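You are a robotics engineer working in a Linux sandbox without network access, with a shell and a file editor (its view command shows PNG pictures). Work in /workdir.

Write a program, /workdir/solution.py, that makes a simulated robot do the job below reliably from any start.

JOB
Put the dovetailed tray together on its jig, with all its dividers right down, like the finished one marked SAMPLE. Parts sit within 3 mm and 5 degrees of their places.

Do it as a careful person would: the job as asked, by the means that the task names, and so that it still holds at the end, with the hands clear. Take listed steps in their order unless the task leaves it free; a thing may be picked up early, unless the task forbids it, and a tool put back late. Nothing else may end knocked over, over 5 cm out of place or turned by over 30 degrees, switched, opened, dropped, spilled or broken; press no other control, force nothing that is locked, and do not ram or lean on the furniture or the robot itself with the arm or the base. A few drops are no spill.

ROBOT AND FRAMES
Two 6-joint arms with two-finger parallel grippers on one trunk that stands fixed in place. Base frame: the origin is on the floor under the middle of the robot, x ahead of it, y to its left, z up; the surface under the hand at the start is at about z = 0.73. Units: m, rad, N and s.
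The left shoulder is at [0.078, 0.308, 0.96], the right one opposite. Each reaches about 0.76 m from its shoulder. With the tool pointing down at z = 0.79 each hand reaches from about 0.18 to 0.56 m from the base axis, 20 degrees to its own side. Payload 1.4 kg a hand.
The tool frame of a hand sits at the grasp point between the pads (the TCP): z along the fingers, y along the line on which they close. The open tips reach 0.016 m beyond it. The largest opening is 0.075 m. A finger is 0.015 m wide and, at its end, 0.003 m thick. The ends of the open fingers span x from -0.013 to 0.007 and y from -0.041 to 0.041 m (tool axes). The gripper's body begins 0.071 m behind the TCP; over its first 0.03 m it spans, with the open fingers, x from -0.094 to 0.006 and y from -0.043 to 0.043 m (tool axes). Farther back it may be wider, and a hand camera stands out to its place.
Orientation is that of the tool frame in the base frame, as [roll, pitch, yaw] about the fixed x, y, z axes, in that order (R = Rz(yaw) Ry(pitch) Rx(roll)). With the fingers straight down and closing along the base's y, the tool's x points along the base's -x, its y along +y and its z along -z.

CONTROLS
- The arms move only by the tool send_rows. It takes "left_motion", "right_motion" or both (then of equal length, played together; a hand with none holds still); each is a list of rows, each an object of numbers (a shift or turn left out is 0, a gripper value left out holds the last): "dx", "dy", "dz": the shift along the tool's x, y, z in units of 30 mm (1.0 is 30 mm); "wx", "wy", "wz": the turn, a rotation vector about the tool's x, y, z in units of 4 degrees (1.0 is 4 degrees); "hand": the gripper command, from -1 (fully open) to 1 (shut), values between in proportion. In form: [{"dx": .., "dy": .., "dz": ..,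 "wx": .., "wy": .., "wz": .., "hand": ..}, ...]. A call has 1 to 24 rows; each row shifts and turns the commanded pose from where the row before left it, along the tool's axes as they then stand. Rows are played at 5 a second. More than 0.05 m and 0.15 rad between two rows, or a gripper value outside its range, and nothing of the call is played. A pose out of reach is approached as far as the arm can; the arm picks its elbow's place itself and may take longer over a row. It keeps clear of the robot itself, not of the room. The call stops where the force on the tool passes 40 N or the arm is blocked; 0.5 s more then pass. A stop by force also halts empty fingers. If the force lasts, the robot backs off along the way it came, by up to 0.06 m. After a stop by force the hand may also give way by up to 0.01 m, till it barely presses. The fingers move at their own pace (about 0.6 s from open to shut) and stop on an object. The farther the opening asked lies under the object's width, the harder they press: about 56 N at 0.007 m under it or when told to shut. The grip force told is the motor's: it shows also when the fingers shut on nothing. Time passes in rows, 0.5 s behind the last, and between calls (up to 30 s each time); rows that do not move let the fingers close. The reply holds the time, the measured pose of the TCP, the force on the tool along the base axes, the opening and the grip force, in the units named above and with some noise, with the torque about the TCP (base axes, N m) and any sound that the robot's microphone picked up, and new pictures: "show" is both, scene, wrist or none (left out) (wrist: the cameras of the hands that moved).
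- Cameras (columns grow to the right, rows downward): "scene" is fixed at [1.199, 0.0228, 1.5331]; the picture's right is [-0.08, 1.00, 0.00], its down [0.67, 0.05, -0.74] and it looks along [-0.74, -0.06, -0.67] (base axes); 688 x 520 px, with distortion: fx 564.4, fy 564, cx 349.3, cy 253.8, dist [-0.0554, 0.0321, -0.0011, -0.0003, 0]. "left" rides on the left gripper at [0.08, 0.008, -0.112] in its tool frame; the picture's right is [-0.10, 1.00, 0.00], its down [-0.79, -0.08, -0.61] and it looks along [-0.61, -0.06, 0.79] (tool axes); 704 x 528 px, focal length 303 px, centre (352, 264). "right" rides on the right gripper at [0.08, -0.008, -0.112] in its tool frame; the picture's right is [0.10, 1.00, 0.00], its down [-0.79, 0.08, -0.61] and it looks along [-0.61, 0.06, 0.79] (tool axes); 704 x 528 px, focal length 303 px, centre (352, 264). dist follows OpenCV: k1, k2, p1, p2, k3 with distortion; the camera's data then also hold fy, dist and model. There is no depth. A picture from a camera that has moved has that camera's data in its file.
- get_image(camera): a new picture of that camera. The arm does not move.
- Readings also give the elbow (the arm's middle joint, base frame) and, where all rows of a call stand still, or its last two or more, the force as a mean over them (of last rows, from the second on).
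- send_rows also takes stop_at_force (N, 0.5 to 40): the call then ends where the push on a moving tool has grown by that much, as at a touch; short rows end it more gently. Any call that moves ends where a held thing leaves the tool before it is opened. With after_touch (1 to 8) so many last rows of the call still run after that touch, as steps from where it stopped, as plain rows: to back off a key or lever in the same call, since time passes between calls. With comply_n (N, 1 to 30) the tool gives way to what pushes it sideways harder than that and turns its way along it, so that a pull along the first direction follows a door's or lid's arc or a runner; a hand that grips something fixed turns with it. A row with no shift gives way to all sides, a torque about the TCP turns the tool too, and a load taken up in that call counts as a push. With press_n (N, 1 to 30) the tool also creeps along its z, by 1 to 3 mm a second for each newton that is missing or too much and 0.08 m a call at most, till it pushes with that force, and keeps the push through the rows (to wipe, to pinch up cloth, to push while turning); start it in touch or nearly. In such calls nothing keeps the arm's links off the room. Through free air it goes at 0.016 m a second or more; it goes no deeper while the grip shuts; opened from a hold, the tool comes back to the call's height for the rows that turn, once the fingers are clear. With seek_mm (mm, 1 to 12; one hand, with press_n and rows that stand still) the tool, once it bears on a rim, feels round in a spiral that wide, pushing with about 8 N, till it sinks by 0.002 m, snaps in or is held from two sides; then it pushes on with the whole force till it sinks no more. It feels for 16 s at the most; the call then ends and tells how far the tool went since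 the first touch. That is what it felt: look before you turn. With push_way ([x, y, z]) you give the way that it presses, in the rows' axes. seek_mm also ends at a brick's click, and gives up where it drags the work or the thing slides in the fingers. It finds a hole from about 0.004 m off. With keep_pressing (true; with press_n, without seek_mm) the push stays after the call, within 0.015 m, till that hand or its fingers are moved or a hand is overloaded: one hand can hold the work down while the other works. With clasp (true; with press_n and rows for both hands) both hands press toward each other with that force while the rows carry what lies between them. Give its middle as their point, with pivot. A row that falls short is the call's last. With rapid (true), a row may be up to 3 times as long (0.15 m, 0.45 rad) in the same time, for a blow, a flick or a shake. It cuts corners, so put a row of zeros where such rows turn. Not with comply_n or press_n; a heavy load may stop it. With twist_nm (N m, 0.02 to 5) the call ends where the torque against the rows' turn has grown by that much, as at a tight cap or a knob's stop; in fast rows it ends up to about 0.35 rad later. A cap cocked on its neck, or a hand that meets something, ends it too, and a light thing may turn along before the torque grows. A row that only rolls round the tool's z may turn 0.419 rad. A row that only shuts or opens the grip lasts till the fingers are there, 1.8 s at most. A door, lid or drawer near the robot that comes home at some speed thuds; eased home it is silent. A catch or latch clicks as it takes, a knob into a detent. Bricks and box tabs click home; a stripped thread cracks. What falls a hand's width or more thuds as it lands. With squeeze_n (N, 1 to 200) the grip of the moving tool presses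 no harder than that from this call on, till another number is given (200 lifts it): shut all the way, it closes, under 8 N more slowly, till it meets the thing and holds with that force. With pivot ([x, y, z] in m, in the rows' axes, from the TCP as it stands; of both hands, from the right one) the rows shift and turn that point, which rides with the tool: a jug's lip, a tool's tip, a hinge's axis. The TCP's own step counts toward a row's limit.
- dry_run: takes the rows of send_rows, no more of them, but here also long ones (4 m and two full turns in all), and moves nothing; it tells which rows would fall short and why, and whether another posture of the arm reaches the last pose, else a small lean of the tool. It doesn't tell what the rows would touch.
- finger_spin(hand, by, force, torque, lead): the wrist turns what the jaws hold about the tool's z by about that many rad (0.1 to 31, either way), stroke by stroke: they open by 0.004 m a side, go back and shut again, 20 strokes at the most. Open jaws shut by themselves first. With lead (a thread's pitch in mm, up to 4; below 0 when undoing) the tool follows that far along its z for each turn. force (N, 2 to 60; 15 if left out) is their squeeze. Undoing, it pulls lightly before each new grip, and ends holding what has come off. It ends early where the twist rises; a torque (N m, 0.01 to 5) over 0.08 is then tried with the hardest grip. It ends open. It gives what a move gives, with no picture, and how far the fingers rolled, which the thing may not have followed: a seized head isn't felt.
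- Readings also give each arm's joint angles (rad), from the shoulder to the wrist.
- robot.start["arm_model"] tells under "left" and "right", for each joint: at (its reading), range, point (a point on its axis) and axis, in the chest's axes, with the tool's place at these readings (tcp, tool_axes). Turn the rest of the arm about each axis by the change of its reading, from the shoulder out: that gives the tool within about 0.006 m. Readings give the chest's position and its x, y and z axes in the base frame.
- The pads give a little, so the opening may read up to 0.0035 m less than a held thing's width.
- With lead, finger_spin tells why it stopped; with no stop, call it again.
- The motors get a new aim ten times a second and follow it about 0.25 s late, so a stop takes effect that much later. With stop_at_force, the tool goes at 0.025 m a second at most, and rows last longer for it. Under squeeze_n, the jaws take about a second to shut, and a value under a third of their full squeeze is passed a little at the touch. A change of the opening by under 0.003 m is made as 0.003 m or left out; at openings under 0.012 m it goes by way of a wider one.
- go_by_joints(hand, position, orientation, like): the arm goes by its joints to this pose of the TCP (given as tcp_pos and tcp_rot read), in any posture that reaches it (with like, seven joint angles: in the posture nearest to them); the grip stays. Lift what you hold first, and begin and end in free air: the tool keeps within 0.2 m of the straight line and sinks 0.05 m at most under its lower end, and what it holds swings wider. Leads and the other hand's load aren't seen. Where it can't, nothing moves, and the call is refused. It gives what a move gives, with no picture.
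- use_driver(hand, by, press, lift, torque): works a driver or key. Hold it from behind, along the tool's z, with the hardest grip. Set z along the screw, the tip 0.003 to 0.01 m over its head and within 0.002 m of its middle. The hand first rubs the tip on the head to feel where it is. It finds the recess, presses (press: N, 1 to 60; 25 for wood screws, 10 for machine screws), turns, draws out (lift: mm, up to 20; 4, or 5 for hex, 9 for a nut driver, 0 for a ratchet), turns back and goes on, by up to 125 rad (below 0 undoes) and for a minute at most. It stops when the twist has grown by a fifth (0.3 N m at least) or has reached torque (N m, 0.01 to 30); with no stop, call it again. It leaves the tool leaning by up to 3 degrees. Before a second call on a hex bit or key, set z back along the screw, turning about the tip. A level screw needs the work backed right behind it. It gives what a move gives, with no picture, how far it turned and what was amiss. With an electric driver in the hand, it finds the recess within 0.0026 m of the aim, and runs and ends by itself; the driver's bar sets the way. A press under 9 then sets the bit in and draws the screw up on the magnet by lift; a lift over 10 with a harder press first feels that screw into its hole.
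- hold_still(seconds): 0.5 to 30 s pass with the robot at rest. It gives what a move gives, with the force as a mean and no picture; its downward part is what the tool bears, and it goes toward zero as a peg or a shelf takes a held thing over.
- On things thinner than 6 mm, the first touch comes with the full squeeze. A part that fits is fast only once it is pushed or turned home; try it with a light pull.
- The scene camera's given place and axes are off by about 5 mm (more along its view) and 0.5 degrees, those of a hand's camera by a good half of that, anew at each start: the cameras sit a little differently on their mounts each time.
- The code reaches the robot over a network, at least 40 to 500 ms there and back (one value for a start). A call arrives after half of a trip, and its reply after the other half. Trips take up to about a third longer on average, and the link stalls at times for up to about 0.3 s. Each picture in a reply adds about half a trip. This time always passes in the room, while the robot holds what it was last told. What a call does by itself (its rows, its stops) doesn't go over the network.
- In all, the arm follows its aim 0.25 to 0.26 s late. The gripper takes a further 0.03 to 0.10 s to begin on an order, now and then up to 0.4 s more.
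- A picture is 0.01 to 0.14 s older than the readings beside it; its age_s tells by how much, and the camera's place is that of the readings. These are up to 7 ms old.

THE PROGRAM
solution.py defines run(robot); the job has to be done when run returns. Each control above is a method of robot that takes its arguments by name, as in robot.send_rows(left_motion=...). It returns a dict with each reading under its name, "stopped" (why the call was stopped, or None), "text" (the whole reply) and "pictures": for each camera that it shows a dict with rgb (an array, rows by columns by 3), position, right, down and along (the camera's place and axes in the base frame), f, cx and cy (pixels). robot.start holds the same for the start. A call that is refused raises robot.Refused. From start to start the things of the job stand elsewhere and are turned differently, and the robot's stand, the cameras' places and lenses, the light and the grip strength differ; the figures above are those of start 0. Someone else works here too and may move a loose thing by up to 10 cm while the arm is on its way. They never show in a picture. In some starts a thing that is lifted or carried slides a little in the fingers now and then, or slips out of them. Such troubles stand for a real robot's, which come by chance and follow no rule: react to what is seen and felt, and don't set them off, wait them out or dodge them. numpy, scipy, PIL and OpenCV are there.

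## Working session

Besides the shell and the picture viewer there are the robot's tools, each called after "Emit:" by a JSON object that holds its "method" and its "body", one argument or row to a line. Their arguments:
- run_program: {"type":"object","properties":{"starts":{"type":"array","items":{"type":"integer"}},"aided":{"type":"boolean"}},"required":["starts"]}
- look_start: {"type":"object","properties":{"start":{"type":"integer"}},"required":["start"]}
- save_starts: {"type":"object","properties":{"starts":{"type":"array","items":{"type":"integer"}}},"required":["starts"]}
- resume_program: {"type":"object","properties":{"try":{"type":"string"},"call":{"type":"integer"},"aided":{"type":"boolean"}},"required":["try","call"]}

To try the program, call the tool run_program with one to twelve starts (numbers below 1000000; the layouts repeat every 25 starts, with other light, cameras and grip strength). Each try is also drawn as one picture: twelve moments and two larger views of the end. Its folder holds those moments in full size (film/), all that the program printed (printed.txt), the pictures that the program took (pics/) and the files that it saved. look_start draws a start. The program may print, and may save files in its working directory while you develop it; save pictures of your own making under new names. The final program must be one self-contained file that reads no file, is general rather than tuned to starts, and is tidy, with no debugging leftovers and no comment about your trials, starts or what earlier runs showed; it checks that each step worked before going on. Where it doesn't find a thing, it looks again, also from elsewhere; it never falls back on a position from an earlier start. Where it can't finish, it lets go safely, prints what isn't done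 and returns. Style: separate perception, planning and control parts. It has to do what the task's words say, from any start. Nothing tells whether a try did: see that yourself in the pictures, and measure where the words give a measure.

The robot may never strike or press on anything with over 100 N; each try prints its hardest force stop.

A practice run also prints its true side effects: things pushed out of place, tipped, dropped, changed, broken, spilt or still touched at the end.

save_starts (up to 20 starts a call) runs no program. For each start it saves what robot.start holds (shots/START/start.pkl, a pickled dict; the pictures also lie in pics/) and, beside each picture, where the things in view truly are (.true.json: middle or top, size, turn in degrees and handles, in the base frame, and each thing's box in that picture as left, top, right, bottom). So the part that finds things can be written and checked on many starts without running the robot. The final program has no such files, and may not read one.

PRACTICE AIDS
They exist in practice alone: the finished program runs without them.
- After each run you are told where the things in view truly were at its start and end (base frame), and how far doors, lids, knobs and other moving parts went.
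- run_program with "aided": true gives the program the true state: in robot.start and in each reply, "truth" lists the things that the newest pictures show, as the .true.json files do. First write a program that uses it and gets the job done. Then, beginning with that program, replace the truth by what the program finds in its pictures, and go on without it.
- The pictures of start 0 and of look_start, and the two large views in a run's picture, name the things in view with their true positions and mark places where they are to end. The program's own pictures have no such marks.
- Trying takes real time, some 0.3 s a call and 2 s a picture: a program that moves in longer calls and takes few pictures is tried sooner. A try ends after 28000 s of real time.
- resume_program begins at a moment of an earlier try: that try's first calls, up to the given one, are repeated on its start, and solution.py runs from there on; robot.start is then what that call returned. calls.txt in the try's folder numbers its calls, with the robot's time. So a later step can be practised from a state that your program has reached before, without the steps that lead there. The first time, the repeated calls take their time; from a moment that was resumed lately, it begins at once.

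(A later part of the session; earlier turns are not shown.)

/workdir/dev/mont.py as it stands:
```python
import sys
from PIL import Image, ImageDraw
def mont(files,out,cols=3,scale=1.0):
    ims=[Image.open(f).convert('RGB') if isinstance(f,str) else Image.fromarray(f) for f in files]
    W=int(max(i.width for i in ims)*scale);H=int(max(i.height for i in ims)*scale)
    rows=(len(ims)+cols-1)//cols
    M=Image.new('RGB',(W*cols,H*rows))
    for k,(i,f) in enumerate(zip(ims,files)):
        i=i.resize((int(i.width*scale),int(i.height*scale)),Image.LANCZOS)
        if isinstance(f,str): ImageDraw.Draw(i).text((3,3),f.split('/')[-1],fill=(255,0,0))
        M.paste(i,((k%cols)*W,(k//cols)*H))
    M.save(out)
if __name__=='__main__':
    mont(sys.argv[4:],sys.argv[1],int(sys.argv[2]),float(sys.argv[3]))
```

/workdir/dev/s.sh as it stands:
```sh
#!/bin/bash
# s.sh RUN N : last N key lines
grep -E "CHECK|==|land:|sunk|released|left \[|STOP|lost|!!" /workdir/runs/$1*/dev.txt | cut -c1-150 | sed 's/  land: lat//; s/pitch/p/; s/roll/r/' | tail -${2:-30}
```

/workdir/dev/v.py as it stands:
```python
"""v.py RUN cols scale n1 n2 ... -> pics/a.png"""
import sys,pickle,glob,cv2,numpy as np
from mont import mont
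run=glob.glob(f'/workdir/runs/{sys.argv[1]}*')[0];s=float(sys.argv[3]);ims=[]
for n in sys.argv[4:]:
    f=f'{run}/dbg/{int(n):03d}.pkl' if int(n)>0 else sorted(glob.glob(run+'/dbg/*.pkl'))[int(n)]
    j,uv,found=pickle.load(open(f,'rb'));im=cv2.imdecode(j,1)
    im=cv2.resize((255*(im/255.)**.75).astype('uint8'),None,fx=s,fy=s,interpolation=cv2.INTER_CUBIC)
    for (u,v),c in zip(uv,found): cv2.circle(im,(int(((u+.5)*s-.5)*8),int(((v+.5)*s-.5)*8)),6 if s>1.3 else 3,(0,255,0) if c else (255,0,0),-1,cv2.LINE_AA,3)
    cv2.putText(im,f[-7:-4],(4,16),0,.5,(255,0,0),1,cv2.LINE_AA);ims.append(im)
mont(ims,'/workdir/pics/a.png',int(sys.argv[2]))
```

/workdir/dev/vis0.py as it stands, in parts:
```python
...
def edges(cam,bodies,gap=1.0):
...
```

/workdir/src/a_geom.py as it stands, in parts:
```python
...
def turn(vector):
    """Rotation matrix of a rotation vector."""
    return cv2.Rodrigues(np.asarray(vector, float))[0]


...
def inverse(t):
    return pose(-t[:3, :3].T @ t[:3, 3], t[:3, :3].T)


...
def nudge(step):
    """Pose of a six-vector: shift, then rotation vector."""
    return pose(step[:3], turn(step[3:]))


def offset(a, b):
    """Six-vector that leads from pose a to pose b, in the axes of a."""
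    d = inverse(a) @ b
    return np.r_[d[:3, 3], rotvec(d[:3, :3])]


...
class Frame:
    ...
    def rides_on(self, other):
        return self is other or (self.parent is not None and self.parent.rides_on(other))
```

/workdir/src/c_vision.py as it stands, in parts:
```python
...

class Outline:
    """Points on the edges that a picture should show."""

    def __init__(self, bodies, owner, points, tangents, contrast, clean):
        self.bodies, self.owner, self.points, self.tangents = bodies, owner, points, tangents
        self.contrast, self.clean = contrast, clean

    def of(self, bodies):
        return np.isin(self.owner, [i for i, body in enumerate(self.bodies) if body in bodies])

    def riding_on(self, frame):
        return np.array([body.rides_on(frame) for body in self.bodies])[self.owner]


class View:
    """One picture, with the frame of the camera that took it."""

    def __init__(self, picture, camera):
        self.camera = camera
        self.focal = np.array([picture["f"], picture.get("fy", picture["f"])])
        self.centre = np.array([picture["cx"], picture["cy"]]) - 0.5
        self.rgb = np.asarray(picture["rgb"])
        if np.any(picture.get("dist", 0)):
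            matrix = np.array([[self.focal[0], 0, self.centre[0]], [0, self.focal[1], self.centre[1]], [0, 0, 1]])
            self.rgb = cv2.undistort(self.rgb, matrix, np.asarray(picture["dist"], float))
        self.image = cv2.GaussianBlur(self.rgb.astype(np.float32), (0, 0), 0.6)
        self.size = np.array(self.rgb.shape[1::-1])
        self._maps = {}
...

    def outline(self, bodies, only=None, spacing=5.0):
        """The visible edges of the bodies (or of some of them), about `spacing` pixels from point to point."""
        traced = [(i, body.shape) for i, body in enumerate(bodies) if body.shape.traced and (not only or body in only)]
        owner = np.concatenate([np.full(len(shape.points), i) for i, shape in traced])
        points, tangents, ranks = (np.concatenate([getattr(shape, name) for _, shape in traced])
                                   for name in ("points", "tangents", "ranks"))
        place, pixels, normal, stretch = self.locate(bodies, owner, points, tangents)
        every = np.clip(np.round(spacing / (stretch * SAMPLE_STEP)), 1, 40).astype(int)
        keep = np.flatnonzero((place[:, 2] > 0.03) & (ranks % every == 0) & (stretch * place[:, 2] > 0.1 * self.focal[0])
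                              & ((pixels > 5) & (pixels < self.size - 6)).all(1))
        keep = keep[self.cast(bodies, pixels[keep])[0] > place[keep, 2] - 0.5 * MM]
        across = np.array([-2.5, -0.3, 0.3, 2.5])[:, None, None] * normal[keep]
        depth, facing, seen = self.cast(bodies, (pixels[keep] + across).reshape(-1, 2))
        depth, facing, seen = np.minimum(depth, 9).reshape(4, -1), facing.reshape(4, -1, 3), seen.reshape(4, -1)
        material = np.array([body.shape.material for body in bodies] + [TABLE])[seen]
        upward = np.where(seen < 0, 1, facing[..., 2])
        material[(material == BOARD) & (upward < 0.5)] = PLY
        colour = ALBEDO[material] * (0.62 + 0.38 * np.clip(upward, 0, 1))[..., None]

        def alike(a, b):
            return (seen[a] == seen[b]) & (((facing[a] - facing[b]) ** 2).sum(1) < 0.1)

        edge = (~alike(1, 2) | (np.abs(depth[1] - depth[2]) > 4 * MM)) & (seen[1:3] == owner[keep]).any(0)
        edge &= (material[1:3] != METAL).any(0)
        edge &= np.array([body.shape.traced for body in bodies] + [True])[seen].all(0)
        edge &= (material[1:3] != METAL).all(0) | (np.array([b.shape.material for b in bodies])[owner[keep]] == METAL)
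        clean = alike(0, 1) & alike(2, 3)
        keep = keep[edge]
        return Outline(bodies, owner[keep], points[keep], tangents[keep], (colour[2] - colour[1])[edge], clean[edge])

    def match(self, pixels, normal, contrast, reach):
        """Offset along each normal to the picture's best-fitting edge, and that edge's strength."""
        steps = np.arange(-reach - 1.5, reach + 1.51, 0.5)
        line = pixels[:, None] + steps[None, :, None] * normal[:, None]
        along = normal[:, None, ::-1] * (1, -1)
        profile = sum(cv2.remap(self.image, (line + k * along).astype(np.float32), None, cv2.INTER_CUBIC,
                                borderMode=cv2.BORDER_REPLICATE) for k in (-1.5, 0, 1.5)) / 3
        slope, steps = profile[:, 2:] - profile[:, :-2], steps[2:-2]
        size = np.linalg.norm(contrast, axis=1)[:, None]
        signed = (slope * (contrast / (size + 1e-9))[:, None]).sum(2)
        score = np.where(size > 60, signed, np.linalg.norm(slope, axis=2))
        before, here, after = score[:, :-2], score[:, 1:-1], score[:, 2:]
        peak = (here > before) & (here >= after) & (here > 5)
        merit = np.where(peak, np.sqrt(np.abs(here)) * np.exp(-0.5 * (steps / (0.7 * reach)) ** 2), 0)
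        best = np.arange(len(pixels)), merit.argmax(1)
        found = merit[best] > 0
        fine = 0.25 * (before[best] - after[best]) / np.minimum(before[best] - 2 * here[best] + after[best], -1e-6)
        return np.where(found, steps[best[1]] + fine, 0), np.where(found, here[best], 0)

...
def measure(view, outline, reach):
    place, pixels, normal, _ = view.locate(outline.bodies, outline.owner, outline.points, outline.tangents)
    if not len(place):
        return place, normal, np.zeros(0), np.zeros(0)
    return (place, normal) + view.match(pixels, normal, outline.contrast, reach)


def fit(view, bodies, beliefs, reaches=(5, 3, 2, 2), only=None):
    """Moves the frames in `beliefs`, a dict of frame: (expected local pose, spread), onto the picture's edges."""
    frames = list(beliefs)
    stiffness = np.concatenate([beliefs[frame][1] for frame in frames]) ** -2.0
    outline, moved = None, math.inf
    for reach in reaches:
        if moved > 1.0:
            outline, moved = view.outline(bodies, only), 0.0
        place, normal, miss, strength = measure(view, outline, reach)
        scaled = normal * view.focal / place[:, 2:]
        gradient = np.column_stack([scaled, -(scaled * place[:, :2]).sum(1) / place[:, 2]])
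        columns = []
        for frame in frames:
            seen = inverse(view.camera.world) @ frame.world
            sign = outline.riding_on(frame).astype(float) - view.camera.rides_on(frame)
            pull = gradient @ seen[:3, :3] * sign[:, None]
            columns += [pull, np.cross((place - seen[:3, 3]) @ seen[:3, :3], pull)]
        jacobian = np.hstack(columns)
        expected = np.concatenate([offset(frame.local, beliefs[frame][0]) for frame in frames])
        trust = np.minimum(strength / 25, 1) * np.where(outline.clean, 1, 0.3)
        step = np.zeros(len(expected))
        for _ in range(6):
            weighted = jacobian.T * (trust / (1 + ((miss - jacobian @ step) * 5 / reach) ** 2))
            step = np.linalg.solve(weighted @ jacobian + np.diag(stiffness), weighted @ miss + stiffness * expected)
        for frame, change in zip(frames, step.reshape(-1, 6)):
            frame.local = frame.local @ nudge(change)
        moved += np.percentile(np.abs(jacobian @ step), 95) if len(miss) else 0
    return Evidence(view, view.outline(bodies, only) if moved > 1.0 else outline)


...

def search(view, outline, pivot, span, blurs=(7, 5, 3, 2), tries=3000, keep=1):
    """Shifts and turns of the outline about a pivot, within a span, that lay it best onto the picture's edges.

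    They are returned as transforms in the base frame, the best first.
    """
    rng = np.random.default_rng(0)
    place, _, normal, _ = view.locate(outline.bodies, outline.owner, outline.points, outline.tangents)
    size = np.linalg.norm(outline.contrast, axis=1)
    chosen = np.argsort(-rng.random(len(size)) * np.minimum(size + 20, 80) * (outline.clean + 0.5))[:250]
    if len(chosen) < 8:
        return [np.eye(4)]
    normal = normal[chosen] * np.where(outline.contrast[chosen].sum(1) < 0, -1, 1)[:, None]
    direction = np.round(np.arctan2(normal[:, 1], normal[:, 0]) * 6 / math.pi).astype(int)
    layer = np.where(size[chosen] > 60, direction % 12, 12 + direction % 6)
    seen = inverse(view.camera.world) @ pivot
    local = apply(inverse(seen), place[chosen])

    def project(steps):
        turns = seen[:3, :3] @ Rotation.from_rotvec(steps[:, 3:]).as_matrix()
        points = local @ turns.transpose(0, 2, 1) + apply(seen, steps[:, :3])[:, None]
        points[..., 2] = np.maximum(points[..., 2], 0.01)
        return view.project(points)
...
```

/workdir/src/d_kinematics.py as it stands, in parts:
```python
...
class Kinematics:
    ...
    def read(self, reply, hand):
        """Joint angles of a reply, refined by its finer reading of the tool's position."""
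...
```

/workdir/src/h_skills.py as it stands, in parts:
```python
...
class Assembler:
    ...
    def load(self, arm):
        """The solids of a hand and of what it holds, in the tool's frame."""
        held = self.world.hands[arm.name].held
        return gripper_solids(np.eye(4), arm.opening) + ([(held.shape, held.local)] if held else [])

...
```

View /workdir/pics/a.png

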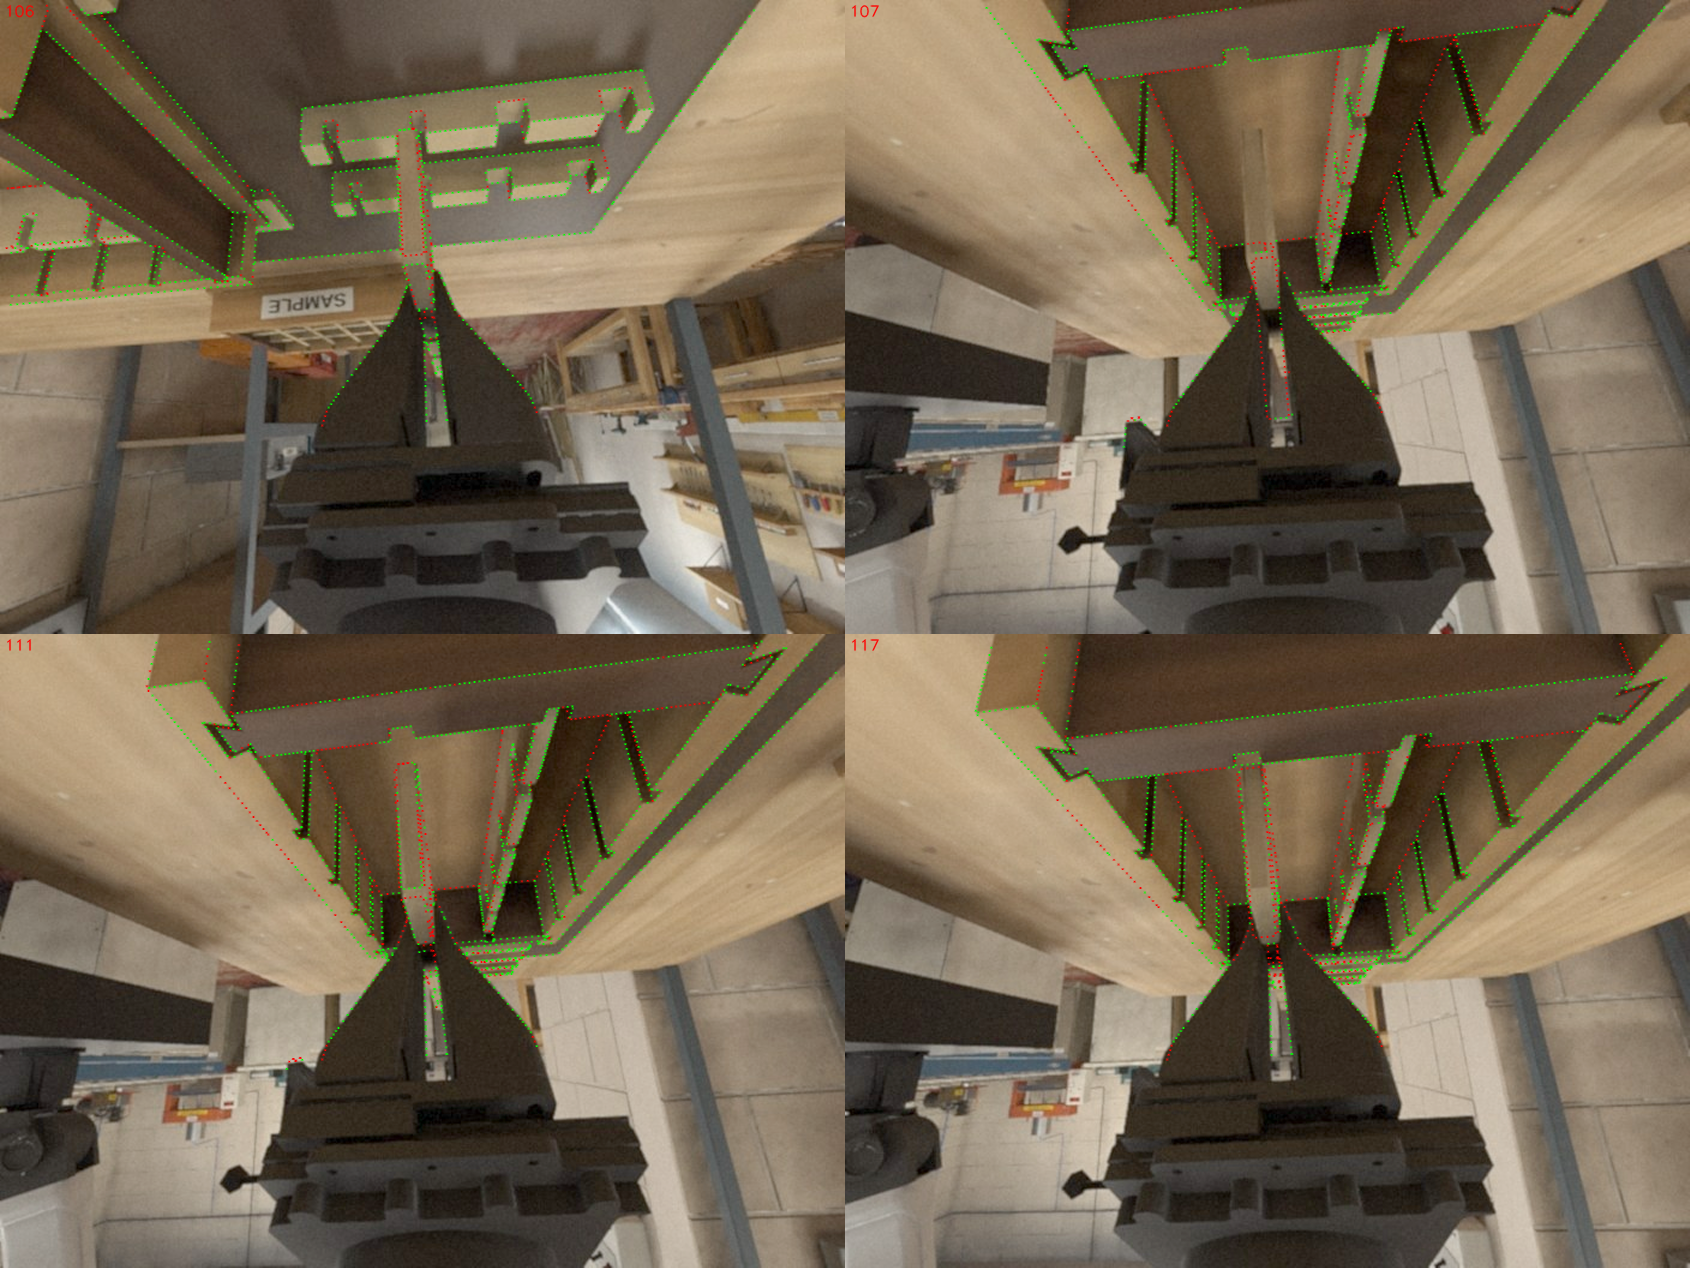

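```bash
cd /workdir && awk '/CHECKPOINT 2/{f=1} f' runs/012_start2/dev.txt | grep -v "err \[" | cut -c1-175 | head -70; python dev/v.py 012_start2 2 1.2 -1 -6
```

```text
CHECKPOINT 2 t=199.2 real=429
== right end right cost 0.7 grasp [3.0 -0.0 34.6 -179.7 0.0 11.0] lean 0 short 0.0
  follow left n=18 miss [3 -12 5 2 5 5] F [7.1, 1.5, 1.0] mid [-3 11 -4 -0 -3 -3] half [8 27 13 13 13 11]
  follow right n=14 miss [-1 8 10 -1 3 1] F [-12.9, -1.1, -0.5] mid [-2 3 -9 -1 -3 -1] half [8 25 14 14 15 11]
  pic 54 t=212 0.78/1124 surprise [3.0 0.2 0.1 -0.6 -0.1 0.1]
  follow right n=2 miss [-2 11 -10 0 -2 1] F [0.9, -0.7, 3.2] mid [-2 -3 -9 -1 -3 -1] half [8 24 14 14 15 11]
  pic 55 t=214 0.75/1106 surprise [-1.1 -0.2 0.2 -0.0 -0.2 0.1]
    aligned [-0.4 -0.3 0.4 -0.1 -0.1 0.1]
  follow right n=4 miss [-1 -5 -2 -5 -5 2] F [1.1, 0.2, 2.8] mid [-2 -0 -8 1 -1 -1] half [8 24 15 13 14 11]
  pic 56 t=216 0.72/1070 surprise [0.7 -0.1 -0.1 0.1 0.1 0.1]
    aligned [-0.9 -0.1 -0.9 -0.4 -0.3 0.2]
  gripped 13.2 57.8
  pic 57 t=220 0.72/969 surprise [0.2 -0.4 0.0 0.1 0.0 -0.0] held 0.73/91 [-1.0 -0.1 -0.1 0.1 0.6 -0.1] off [0.0 -0.1 0.0 0.1 -0.0 -0.1]
  follow right n=10 miss [1 2 -1 -1 -1 0] F [2.4, -0.2, -3.6] mid [-2 -0 -8 1 -1 -1] half [8 24 15 13 14 11]
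  pic 58 t=223 0.82/1125 surprise [1.1 -0.4 0.3 -0.0 0.3 0.0] held 0.77/94 [-0.6 0.1 -0.1 0.1 0.3 -0.1] off [0.0 0.1 0.0 0.1 -0.0 -0.1]
  follow right n=21 miss [-1 0 -4 -2 -4 -2] F [7.3, 6.1, -0.8] mid [-1 -0 -6 2 3 1] half [8 24 15 13 14 11]
  pic 59 t=229 0.70/610 surprise [0.0 0.4 1.0 0.1 -0.1 0.0] held 0.86/108 [-0.5 0.1 0.4 0.0 0.2 -0.2] off [0.0 0.1 0.0 0.0 -0.0 -0.2]
  follow right n=12 miss [1 2 1 1 2 3] F [-0.8, -1.5, 2.1] mid [-1 -1 -6 1 1 -1] half [8 24 15 13 14 11]
  pic 60 t=234 0.66/517 surprise [-0.9 -0.4 0.3 -0.1 0.1 -0.1] held 0.76/155 [-0.5 0.1 0.3 -0.3 0.2 -0.1] off [0.0 0.1 0.0 -0.3 0.0 -0.1]
  land: lat [-1.4 1.2 1.3] low 6.6 high 6.8 pitch 0.1 roll -0.2
    step [2.0 2.3 0.0 -16.5 0.0 3.5] got [0.9 0.0 0.0 -14.5 0.0 8.8] urge [0 5 0 0 0 0] mid [-1 -1 -6 1 1 -4] half [8 24 15 13 14 11]
  pic 61 t=237 0.68/540 surprise [-0.0 0.0 -0.1 0.0 0.0 0.0] held 0.77/155 [-0.5 0.1 0.4 -0.3 0.2 -0.1] off [0.0 0.1 0.0 -0.3 0.0 -0.1]
  land: lat [-0.1 -2.4 -3.6] low 6.8 high 7.0 pitch -0.1 roll -1.1
  follow right n=4 miss [0 -9 0 0 0 0] F [-5.6, -5.0, 1.4] mid [-1 -1 -6 1 1 -4] half [8 24 15 13 14 11]
  pic 62 t=240 0.68/497 surprise [-0.0 -0.1 0.0 -0.0 0.0 -0.0] held 0.76/158 [-0.4 0.0 0.5 -0.3 0.1 -0.1] off [0.0 0.0 0.0 -0.3 0.0 -0.1]
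  land: lat [-0.9 1.1 0.0] low 0.1 high 0.1 pitch 0.0 roll -0.2
  pic 63 t=244 0.69/640 surprise [0.0 0.2 -0.0 -0.0 -0.0 0.0]
  released [-1.0 0.3 -0.9 -0.4 -0.1 -0.4]
  follow right n=11 miss [0 -0 -5 6 1 -1] F [0.3, 2.2, -3.8] mid [-1 -1 -4 -2 1 -4] half [8 24 14 12 14 11]
  pic 64 t=247 0.71/785 surprise [0.1 -0.4 -0.4 0.1 0.0 -0.1]
  left [-1.0 0.3 -0.6 -0.6 0.2 -0.4]
== right end right cost 0.3 grasp [-38.9 0.0 34.3 0.0 166.0 0.0] lean 0 short 0.0
  follow right n=36 miss [2 -2 4 -7 -1 -3] F [6.0, 7.8, -0.4] mid [-2 1 -6 3 2 -2] half [8 24 14 12 14 11]
  pic 65 t=258 0.78/649 surprise [0.0 -0.9 0.7 -0.0 -0.1 -0.2]
  follow right n=7 miss [2 1 -3 1 1 4] F [-0.5, 0.9, 3.2] mid [-2 -0 -5 3 2 -4] half [8 23 14 12 14 10]
  pic 66 t=261 0.77/610 surprise [0.3 1.0 -1.0 0.0 0.2 0.2]
    aligned [0.0 -0.0 0.1 0.1 0.0 0.1]
  follow right n=4 miss [1 -0 1 -2 1 0] F [0.3, 1.1, 3.7] mid [-2 -0 -5 4 2 -4] half [8 23 14 12 14 10]
  pic 67 t=263 0.78/603 surprise [-0.3 -0.0 -0.2 -0.1 -0.1 -0.1]
    aligned [0.1 -0.3 -0.3 -0.1 -0.1 -0.1]
  gripped 13.2 57.8
  pic 68 t=266 0.75/485 surprise [0.1 0.2 0.1 -0.0 -0.0 0.0] held 0.61/86 [-0.5 0.1 0.2 0.1 0.3 0.0] off [0.0 0.1 0.0 0.1 0.0 0.0]
  follow right n=13 miss [-1 -2 0 1 -1 -2] F [-1.8, 0.7, -3.8] mid [-2 -0 -5 4 2 -4] half [8 23 14 12 14 10]
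  pic 69 t=271 0.81/587 surprise [0.1 0.7 0.4 -0.2 0.0 0.0] held 0.74/84 [1.3 0.4 -0.7 0.3 -0.3 -0.0] off [0.0 0.4 0.0 0.3 -0.0 -0.0]
  follow right n=21 miss [-1 -6 0 -3 -2 -8] F [-8.4, -3.9, -0.7] mid [-1 6 -5 6 3 2] half [8 24 14 12 14 10]
  pic 70 t=277 0.80/1596 surprise [-0.5 0.2 -0.1 -0.1 -0.1 -0.0] held 0.90/79 [0.0 0.3 -0.1 0.3 0.2 -0.0] off [0.0 0.3 0.0 0.3 -0.0 -0.0]
  follow right n=3 miss [-2 -2 2 1 -1 -2] F [0.3, -0.9, 2.7] mid [-1 6 -6 6 4 4] half [8 24 14 12 14 10]
  pic 71 t=279 0.78/1553 surprise [0.1 -0.3 -0.1 -0.0 0.0 0.0] held 0.90/86 [0.0 0.3 -0.1 0.3 0.2 -0.0] off [0.0 0.3 0.0 0.3 -0.0 -0.0]
  land: lat [-0.5 -1.4 -1.3] low 8.0 high 8.3 pitch 0.1 roll -0.0
    step [0.0 5.3 0.0 -11.8 -4.8 1.5] got [0.0 3.0 0.1 -9.1 -2.7 5.8] urge [0 0 0 0 0 0] mid [-1 6 -6 5 3 1] half [8 23 14 12 14 10]
    step [0.0 2.6 0.0 -3.2 -2.2 -3.9] got [0.0 0.0 0.0 -5.8 0.0 -0.2] urge [0 5 0 0 -2 -2] mid [-1 6 -6 6 3 0] half [8 24 14 12 14 11]
  pic 72 t=282 0.78/1564 surprise [-0.1 -0.1 0.1 0.0 -0.0 -0.0] held 0.91/86 [0.1 0.3 -0.2 0.3 0.2 -0.0] off [0.0 0.3 0.0 0.3 -0.0 -0.0]
  land: lat [2.9 1.0 0.4] low 6.6 high 7.7 pitch -0.4 roll 0.4
  follow right n=4 miss [0 -5 0 0 0 -0] F [-2.8, -0.9, 2.2] mid [-1 6 -6 6 3 0] half [8 24 14 12 14 11]
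  pic 73 t=285 0.76/1556 surprise [0.1 0.2 -0.1 -0.0 0.0 0.0] held 0.90/85 [0.2 0.3 -0.2 0.3 0.2 -0.0] off [0.0 0.3 0.0 0.3 -0.0 -0.0]
  land: lat [0.6 -0.1 -0.6] low -2.4 high -1.2 pitch 0.5 roll -0.0
    step [0.0 14.0 0.0 0.0 -2.1 -3.5] got [0.0 0.3 0.0 0.0 -0.6 -1.3] urge [0 5 0 0 -2 0] mid [-1 6 -6 6 3 0] half [8 24 14 12 14 11]
  pic 74 t=287 0.76/1561 surprise [-0.1 -0.0 -0.1 0.0 -0.0 0.0] held 0.91/85 [0.2 0.3 -0.2 0.3 0.2 -0.0] off [0.0 0.3 0.0 0.3 -0.0 -0.0]
  land: lat [0.6 -0.1 -0.6] low -2.4 high -1.3 pitch 0.5 roll -0.0
    step [0.0 14.0 0.0 0.0 -1.9 -3.1] got [0.0 1.5 -2.7 0.0 -3.8 -8.6] urge [0 5 0 0 -2 0] mid [-1 6 -6 6 3 0] half [8 24 14 12 14 11]
  pic 75 t=289 0.76/1556 surprise [0.3 -0.2 -0.0 0.1 0.0 -0.0] held 0.90/85 [0.1 0.3 -0.3 0.3 0.3 -0.0] off [0.0 0.3 0.0 0.3 -0.0 -0.0]
  land: lat [0.5 -0.1 0.7] low -2.7 high -1.3 pitch 0.6 roll 0.0
    step [0.0 14.0 0.0 2.5 0.0 5.5] got [0.0 1.4 -0.9 0.7 1.1 5.7] urge [0 5 0 4 -0 0] mid [-1 6 -6 6 3 0] half [8 24 14 12 14 11]
  pic 76 t=292 0.76/1562 surprise [-0.0 -0.1 -0.4 0.0 0.0 -0.1] held 0.90/85 [0.1 0.3 -0.2 0.3 0.2 -0.0] off [0.0 0.3 0.0 0.3 -0.0 -0.0]
  land: lat [0.4 -0.1 0.1] low -2.6 high -1.2 pitch 0.6 roll -0.0
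    step [0.0 14.0 0.0 0.0 0.0 1.1] got [0.0 2.2 -4.1 2.5 0.1 0.0] urge [0 5 0 0 -0 2] mid [-1 6 -6 6 3 0] half [8 24 14 12 14 11]
  pic 77 t=294 0.76/1562 surprise [0.3 -0.1 0.0 0.0 0.1 0.1] held 0.90/85 [0.2 0.3 -0.2 0.3 0.2 -0.0] off [0.0 0.3 0.0 0.3 -0.0 -0.0]
  land: lat [0.4 -0.0 0.0] low -2.9 high -1.2 pitch 0.7 roll -0.1
    step [0.0 14.0 0.0 0.0 0.0 0.2] got [0.0 0.1 -0.5 1.2 0.0 0.7] urge [0 9 0 0 -0 2] mid [-1 6 -6 6 3 0] half [8 24 14 12 14 11]
  pic 78 t=297 0.76/1570 surprise [-0.2 0.0 0.1 -0.0 -0.0 -0.0] held 0.88/85 [0.1 0.3 -0.2 0.3 0.2 -0.0] off [0.0 0.3 0.0 0.3 -0.0 -0.0]
```

View /workdir/pics/a.png

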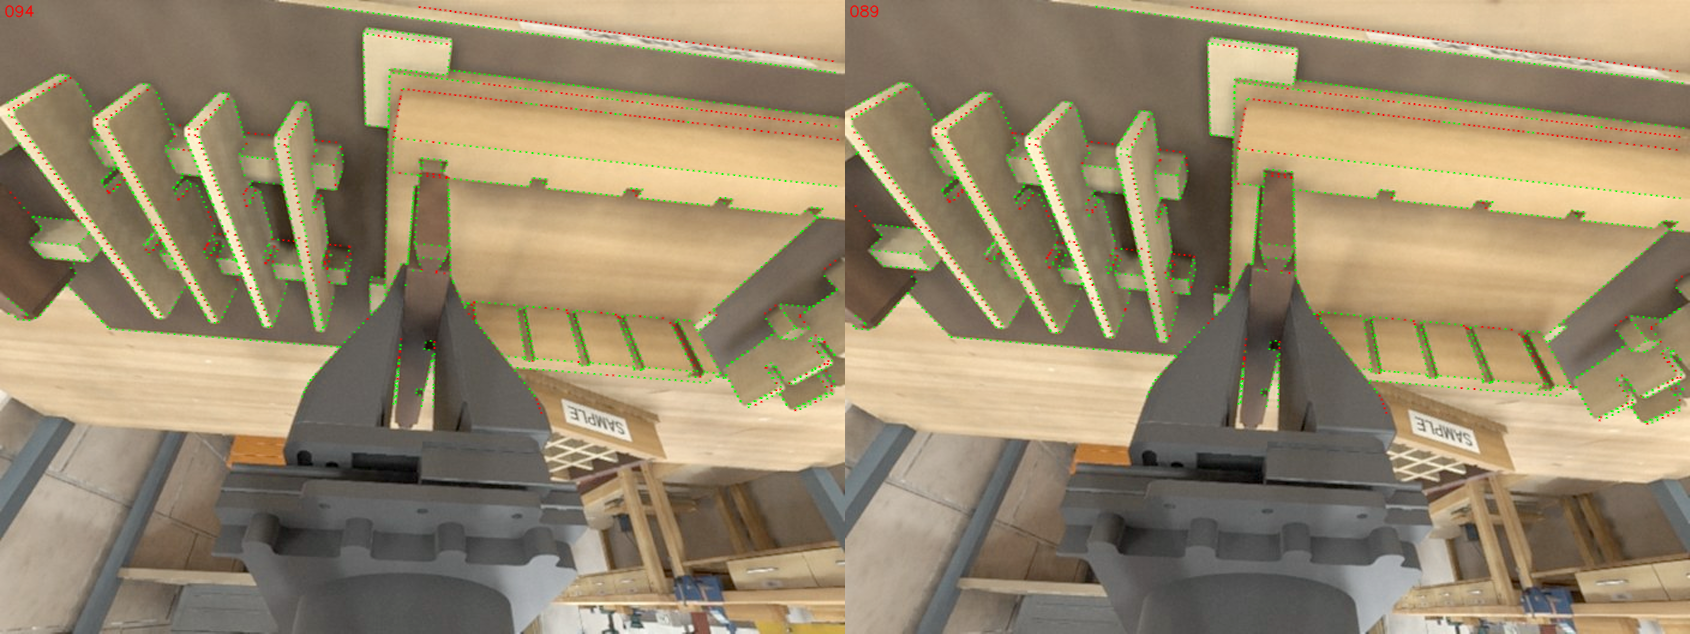

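```bash
cd /workdir && ls runs/012_start2/pics | head -5; ls runs/012_start2/pics | wc -l; awk '/CHECKPOINT 2/{f=1} f' runs/012_start2/dev.txt | grep -E "land:" | cut -c1-175 | tail -22; python dev/v.py 012_start2 3 0.8 54 55 63 64 65 66
```

```text
000_left.json
000_left.png
000_right.json
000_right.png
000_scene.json
196
  land: lat [0.6 -0.1 -0.6] low -2.4 high -1.2 pitch 0.5 roll -0.0
  land: lat [0.6 -0.1 -0.6] low -2.4 high -1.3 pitch 0.5 roll -0.0
  land: lat [0.5 -0.1 0.7] low -2.7 high -1.3 pitch 0.6 roll 0.0
  land: lat [0.4 -0.1 0.1] low -2.6 high -1.2 pitch 0.6 roll -0.0
  land: lat [0.4 -0.0 0.0] low -2.9 high -1.2 pitch 0.7 roll -0.1
  land: lat [0.4 -0.0 0.0] low -2.9 high -1.2 pitch 0.7 roll -0.0
  land: lat [0.3 0.0 0.0] low -2.9 high -1.1 pitch 0.7 roll -0.0
  land: lat [0.3 0.0 -0.1] low -3.2 high -1.2 pitch 0.9 roll -0.1
  land: lat [0.2 -0.0 -0.1] low -3.4 high -1.1 pitch 0.9 roll -0.1
  land: lat [-0.1 -1.4 -1.4] low 2.5 high 3.3 pitch 0.3 roll -0.4
  land: lat [0.8 0.5 0.6] low 3.4 high 3.8 pitch 0.2 roll 0.1
  land: lat [0.1 0.1 0.3] low -2.8 high -1.1 pitch 0.7 roll -0.1
  land: lat [0.0 0.1 0.3] low -2.7 high -1.1 pitch 0.7 roll -0.1
  land: lat [0.0 0.2 -0.4] low -2.8 high -1.0 pitch 0.7 roll -0.1
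  land: lat [0.1 0.2 -0.1] low -2.7 high -1.1 pitch 0.7 roll -0.2
  land: lat [0.3 0.1 0.1] low -2.9 high -1.2 pitch 0.7 roll -0.2
  land: lat [0.0 0.1 0.2] low -3.6 high -1.0 pitch 1.1 roll -0.3
  land: lat [0.1 0.0 -0.0] low -4.1 high -1.0 pitch 1.3 roll -0.4
  land: lat [-0.0 0.0 -0.0] low -4.4 high -1.0 pitch 1.5 roll -0.5
  land: lat [0.1 0.0 -0.0] low -4.8 high -1.0 pitch 1.6 roll -0.6
  land: lat [1.0 -0.8 -1.0] low 5.0 high 5.5 pitch 0.2 roll -0.3
  land: lat [1.1 0.3 0.4] low 4.9 high 5.5 pitch 0.2 roll 0.0
```

View /workdir/pics/a.png

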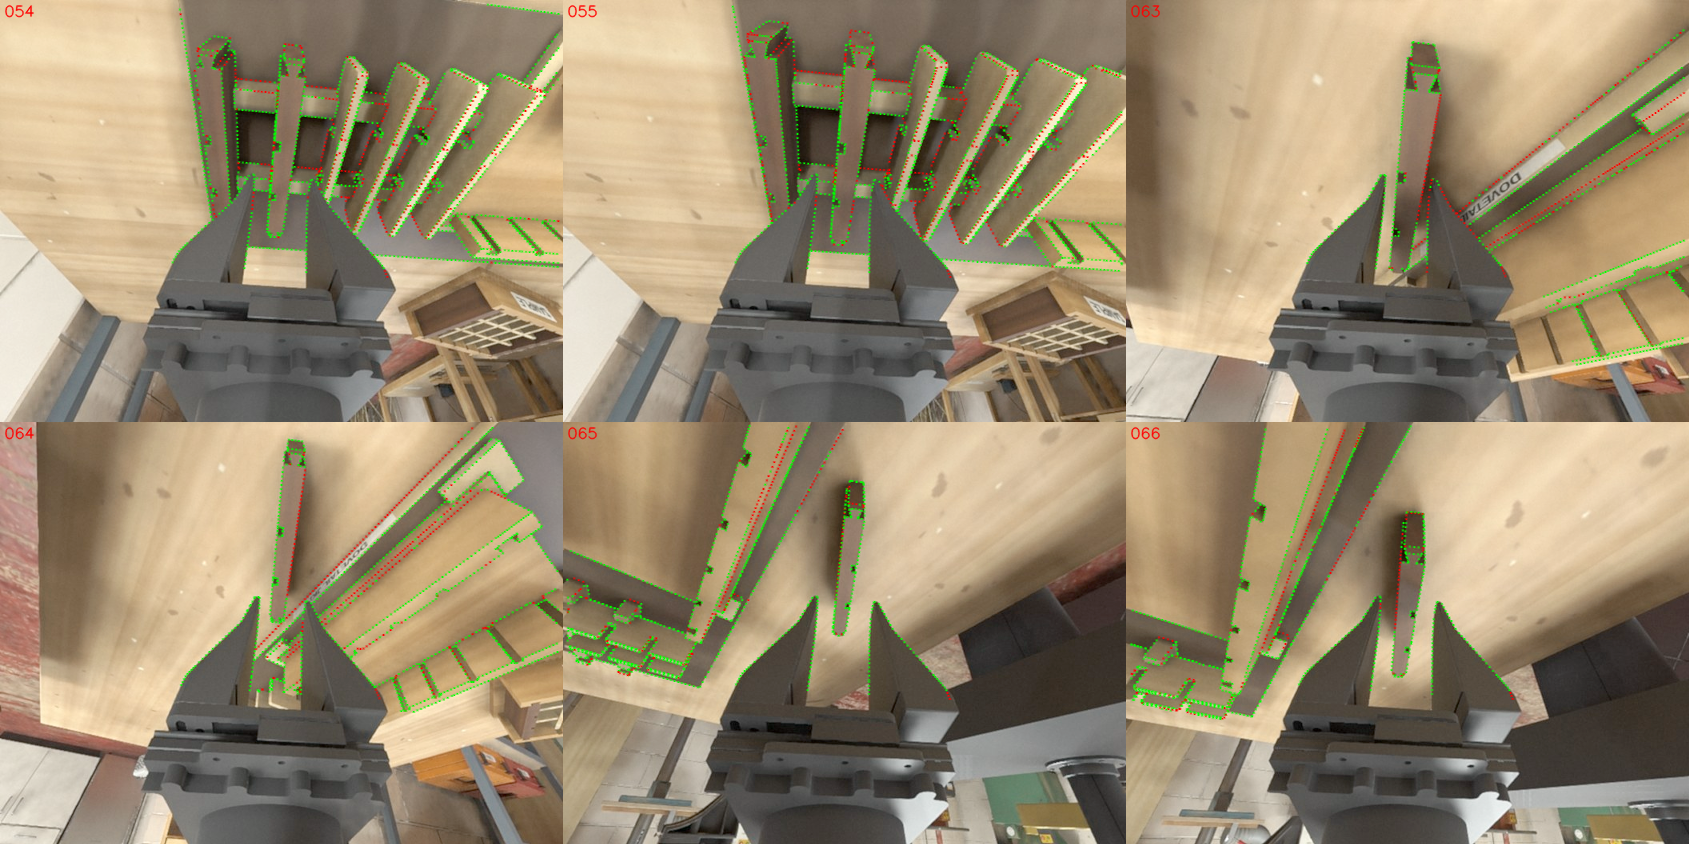

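```bash
cd /workdir && for r in 010_start3 010_start5 011_start5 012_start0 012_start14 012_start3 012_start6 012_start9 012_start2; do echo "## $r"; grep -E "^==|land:" runs/$r/dev.txt | awk '/^==/{if(n)print h, n; h=$2" "$3" "$4" "$5; n=0} /land:/{n++} END{print h,n}'; done; python - <<'E'
import json,glob
f=sorted(glob.glob('/workdir/shots/0/**/*scene*.true.json',recursive=True))[0]
d=json.load(open(f));print(json.dumps(d)[:1200])
E
dev/s.sh 012_start0 400 | head -48
```

```text
## 010_start3
far side left cost 2
far side right cost 9
near side left cost 7
right end right cost 3
right end right cost 4
left end right cost 6
## 010_start5
far side left cost 3
far side left cost 12
## 011_start5
 
## 012_start0
far side left cost 2
far side right cost 5
near side left cost 7
right end right cost 2
right end right cost 4
left end right cost 8
far long divider right 3
near long divider left 24
## 012_start14
far side left cost 3
far side left cost 6
## 012_start3
far side left cost 2
far side right cost 3
near side left cost 6
right end right cost 3
right end right cost 16
left end right cost 4
## 012_start6
far side left cost 0
## 012_start9
far side left cost 3
far side right cost 6
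## 012_start2
far side left cost 2
far side right cost 8
near side left cost 7
right end right cost 3
right end right cost 24
{"time_s": 0.0, "things": [{"name": "tray side", "centre": [0.56, 0.245, 0.78], "size": [0.24, 0.014, 0.056], "yaw": 0.0, "tilt": 0, "foot_top_z": [0.752, 0.808], "box": [492, 272, 524, 398]}, {"name": "tray side", "centre": [0.56, 0.195, 0.78], "size": [0.24, 0.014, 0.056], "yaw": 0.0, "tilt": 0, "foot_top_z": [0.752, 0.808], "box": [466, 271, 492, 397]}, {"name": "tray end", "centre": [0.53, -0.411, 0.784], "size": [0.014, 0.142, 0.048], "yaw": -90.0, "tilt": 0, "foot_top_z": [0.76, 0.808], "box": [123, 261, 161, 335]}, {"name": "tray end", "centre": [0.53, -0.456, 0.784], "size": [0.014, 0.142, 0.048], "yaw": -90.0, "tilt": 0, "foot_top_z": [0.76, 0.808], "box": [98, 260, 139, 333]}, {"name": "long divider", "centre": [0.56, 0.149, 0.78], "size": [0.201, 0.006, 0.04], "yaw": 0.0, "tilt": 0, "foot_top_z": [0.76, 0.8], "box": [445, 281, 458, 383]}, {"name": "long divider", "centre": [0.56, 0.105, 0.78], "size": [0.201, 0.006, 0.04], "yaw": 0.0, "tilt": 0, "foot_top_z": [0.76, 0.8], "box": [422, 280, 430, 382]}, {"name": "short divider", "centre": [0.53, -0.263, 0.78], "size": [0.135, 0.006, 0.04], "yaw": 0.0, "tilt": 0, "foot_top_z": [0.76, 0.8], "box": [209, 271, 234, 339]}, {"na
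mount left [-1.0 1.7 5.7 0.2 -0.1 -0.1]
CHECKPOINT 0 t=33.1 real=46
== far side left cost 0.2 grasp [-2.6 0.0 33.6 0.0 152.0 0.0] lean 0 short 0.0
 [1.5 -2.8 -2.5] low 8.9 high 9.8 p -0.3 r -0.6
 [0.3 0.9 1.2] low -0.1 high 0.1 p -0.1 r 0.4
  released [0.1 2.2 -0.0 1.6 -0.0 0.1]
  left [-0.2 0.8 0.3 -0.3 0.1 0.1]
== far side right cost 2.2 grasp [-38.5 0.0 33.3 0.0 145.0 0.0] lean -6 short 0.0
 [2.3 -2.3 -1.6] low 5.7 high 6.3 p -0.2 r -0.0
 [-0.5 -0.2 -1.2] low 1.7 high 3.4 p 0.6 r 0.8
 [-0.1 0.5 -0.4] low -0.8 high 0.4 p 0.4 r 1.0
 [0.4 0.5 0.4] low -2.2 high -1.1 p 0.4 r 1.0
 [0.5 -0.2 0.1] low -6.4 high -5.4 p 0.4 r 1.0
  sunk 1.0 [1.3 -0.2 0.7 0.5 -0.2 0.1]
  released [0.4 -0.2 0.1 -0.3 -0.0 -0.1]
  left [0.1 -0.1 0.1 0.5 -0.1 -0.0]
CHECKPOINT 1 t=113.1 real=222
== near side left cost 0.5 grasp [-2.5 0.0 33.3 0.0 145.0 0.0] lean 0 short 0.0
 [5.3 6.2 7.2] low 8.3 high 9.6 p -0.5 r 1.1
 [-0.9 -0.0 -0.1] low 1.2 high 3.2 p 0.7 r -0.1
 [-1.0 -1.0 -1.2] low -1.2 high 0.7 p 0.7 r -0.4
 [0.5 0.9 0.4] low -1.4 high -0.2 p 0.4 r -0.1
 [0.7 0.2 -0.0] low -1.8 high -0.9 p 0.3 r -0.2
 [0.1 -0.9 -0.7] low -3.0 high -1.9 p 0.4 r -0.5
 [0.0 -0.5 -0.6] low -5.9 high -4.5 p 0.5 r -0.4
  sunk 1.0 [0.5 -0.5 0.0 -0.1 -0.4 0.0]
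  released [0.1 -0.0 -0.5 0.8 -0.2 -0.1]
  left [-0.1 -0.1 -0.0 0.5 -0.1 -0.1]
CHECKPOINT 2 t=161.4 real=334
== right end right cost 0.3 grasp [3.0 -0.0 34.6 -179.7 0.0 11.0] lean 0 short 0.0
 [2.4 1.7 1.2] low 5.1 high 5.8 p -0.3 r 0.2
 [2.2 0.3 -0.3] low -1.8 high -1.2 p -0.2 r -0.3
  released [2.3 0.2 -1.9 0.3 -0.3 -0.3]
  left [2.3 -0.0 -0.4 0.2 0.1 -0.2]
== right end right cost 0.1 grasp [-2.9 0.0 34.3 0.0 166.0 0.0] lean 0 short 0.0
 [2.2 -1.7 -1.3] low 10.1 high 10.7 p -0.2 r -0.0
 [4.2 1.1 1.1] low 9.6 high 11.4 p -0.8 r 0.6
 [-1.5 0.1 0.3] low -3.8 high -0.7 p 1.3 r 0.6
 [-0.8 -0.1 0.0] low -6.3 high -3.3 p 1.3 r 0.4
  sunk 1.0 [1.0 -0.3 -0.8 -0.4 -0.6 -0.0]
  released [0.2 -0.2 -0.5 0.1 -0.1 0.0]
  left [0.1 -0.1 -0.8 0.0 -0.1 0.0]
CHECKPOINT 3 t=239.7 real=498
== left end right cost 0.2 grasp [2.6 -0.0 33.6 -174.7 0.0 43.5] lean 0 short 0.0
 [0.2 2.0 1.6] low 3.6 high 4.1 p -0.2 r 0.1
 [0.8 0.6 0.5] low 3.0 high 3.9 p -0.4 r -0.3
 [-1.3 -0.9 -1.0] low 4.0 high 4.0 p 0.0 r -0.6
 [-2.1 -1.4 -1.5] low 3.1 high 3.4 p 0.1 r -0.7grep: runs/011_start5/dev.txt: No such file or directory
```

```bash
cd /workdir && cp -r src src_v1 && python - <<'E'
import re
p='/workdir/src/c_vision.py';t=open(p).read()
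t=t.replace('''class View:
    """One picture, with the frame of the camera that took it."""

    def __init__(self, picture, camera):
        self.camera = camera
''','''class View:
    """One picture, with the frame of the camera that took it. Edges are sampled every `spacing` pixels."""

    def __init__(self, picture, camera, spacing=5.0):
        self.camera, self.spacing = camera, spacing
''')
t=t.replace('''    def outline(self, bodies, only=None, spacing=5.0):
        """The visible edges of the bodies (or of some of them), about `spacing` pixels from point to point."""''','''    def outline(self, bodies, only=None):
        """The visible edges of the bodies, or of some of them."""''')
t=t.replace("np.round(spacing /","np.round(self.spacing /")
t=t.replace("size > 60, signed","size > PLAIN_CONTRAST, signed").replace("size[chosen] > 60","size[chosen] > PLAIN_CONTRAST")
t=t.replace('''class Outline:''','''PLAIN_CONTRAST = 90  # from here on, shade doesn't change which side of an edge is the brighter


class Outline:''',1)
a=t.index("def fit(");b=t.index("def search(")
t=t[:a]+'''def sensitivity(view, outline, place, normal, frames):
    """How many pixels each edge point moves along its normal as the frames shift and turn."""
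    scaled = normal * view.focal / place[:, 2:]
    gradient = np.column_stack([scaled, -(scaled * place[:, :2]).sum(1) / place[:, 2]])
    columns = []
    for frame in frames:
        seen = inverse(view.camera.world) @ frame.world
        sign = outline.riding_on(frame).astype(float) - view.camera.rides_on(frame)
        pull = gradient @ seen[:3, :3] * sign[:, None]
        columns += [pull, np.cross((place - seen[:3, 3]) @ seen[:3, :3], pull)]
    return np.hstack(columns)


def fit(views, bodies, beliefs, reaches=(5, 3, 2, 2), only=None):
    """Moves the frames in `beliefs`, a dict of frame: (expected local pose, spread), onto the pictures' edges."""
    frames = list(beliefs)
    stiffness = np.concatenate([beliefs[frame][1] for frame in frames]) ** -2.0
    outlines, moved = None, math.inf
    for reach in reaches:
        if moved > 1.0:
            outlines, moved = [view.outline(bodies, only) for view in views], 0.0
        rows = []
        for view, outline in zip(views, outlines):
            place, normal, miss, strength = measure(view, outline, reach)
            trust = np.minimum(strength / 25, 1) * np.where(outline.clean, 1, 0.3)
            rows.append((sensitivity(view, outline, place, normal, frames), miss, trust))
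        jacobian, miss, trust = map(np.concatenate, zip(*rows))
        expected = np.concatenate([offset(frame.local, beliefs[frame][0]) for frame in frames])
        step = np.zeros(len(expected))
        for _ in range(6):
            weighted = jacobian.T * (trust / (1 + ((miss - jacobian @ step) * 5 / reach) ** 2))
            step = np.linalg.solve(weighted @ jacobian + np.diag(stiffness), weighted @ miss + stiffness * expected)
        for frame, change in zip(frames, step.reshape(-1, 6)):
            frame.local = frame.local @ nudge(change)
        moved += np.percentile(np.abs(jacobian @ step), 95) if len(miss) else 0
    return Evidence(views, [view.outline(bodies, only) for view in views] if moved > 1.0 else outlines)


class Evidence:
    """How well pictures bear out the edges that the models predict."""

    def __init__(self, views, outlines):
        self.outlines, found, weight = outlines, [], []
        for view, outline in zip(views, outlines):
            _, _, miss, strength = measure(view, outline, 2)
            found.append((strength > 0) & (np.abs(miss) < 0.9))
            weight.append(np.clip(np.linalg.norm(outline.contrast, axis=1) / 60, 0.25, 1) * np.where(outline.clean, 1, 0.4))
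        self.found, self.weight = np.concatenate(found), np.concatenate(weight)

    def _weights(self, bodies):
        return self.weight * np.concatenate([outline.of(bodies) for outline in self.outlines])

    def amount(self, *bodies):
        return self._weights(bodies).sum()

    def support(self, *bodies):
        """The share of the bodies' edges that was found."""
        return self._weights(bodies) @ self.found / (self.amount(*bodies) + 2)

    def merit(self, *bodies):
        """How many more of the bodies' edges were found than chance would give."""
        return self._weights(bodies) @ (self.found - 0.3)


'''+t[b:]
open(p,'w').write(t)
E
grep -n "truth" -r runs/003_start3/printed.txt | head -2; tail -5 runs/012_start0/calls.txt; ls runs/012_start0/pics | tail -4; cat runs/012_start0/pics/$(ls runs/012_start0/pics | tail -2 | head -1) | head -c 600
```

```text
323 420.8 s get_image
324 422.4 s send_rows
325 423.4 s send_rows
326 424.4 s send_rows
327 425.3 s send_rows
357_left.json
357_left.png
362_left.json
362_left.png
{"position": [0.5168, 0.0961, 0.8364], "right": [0.9942, -0.0534, 0.0931], "down": [-0.0915, 0.0336, 0.9953], "along": [-0.0563, -0.998, 0.0285], "f": 302.8, "cx": 352.0, "cy": 264.0, "age_s": 0.025}grep: runs/003_start3/printed.txt: No such file or directory
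```

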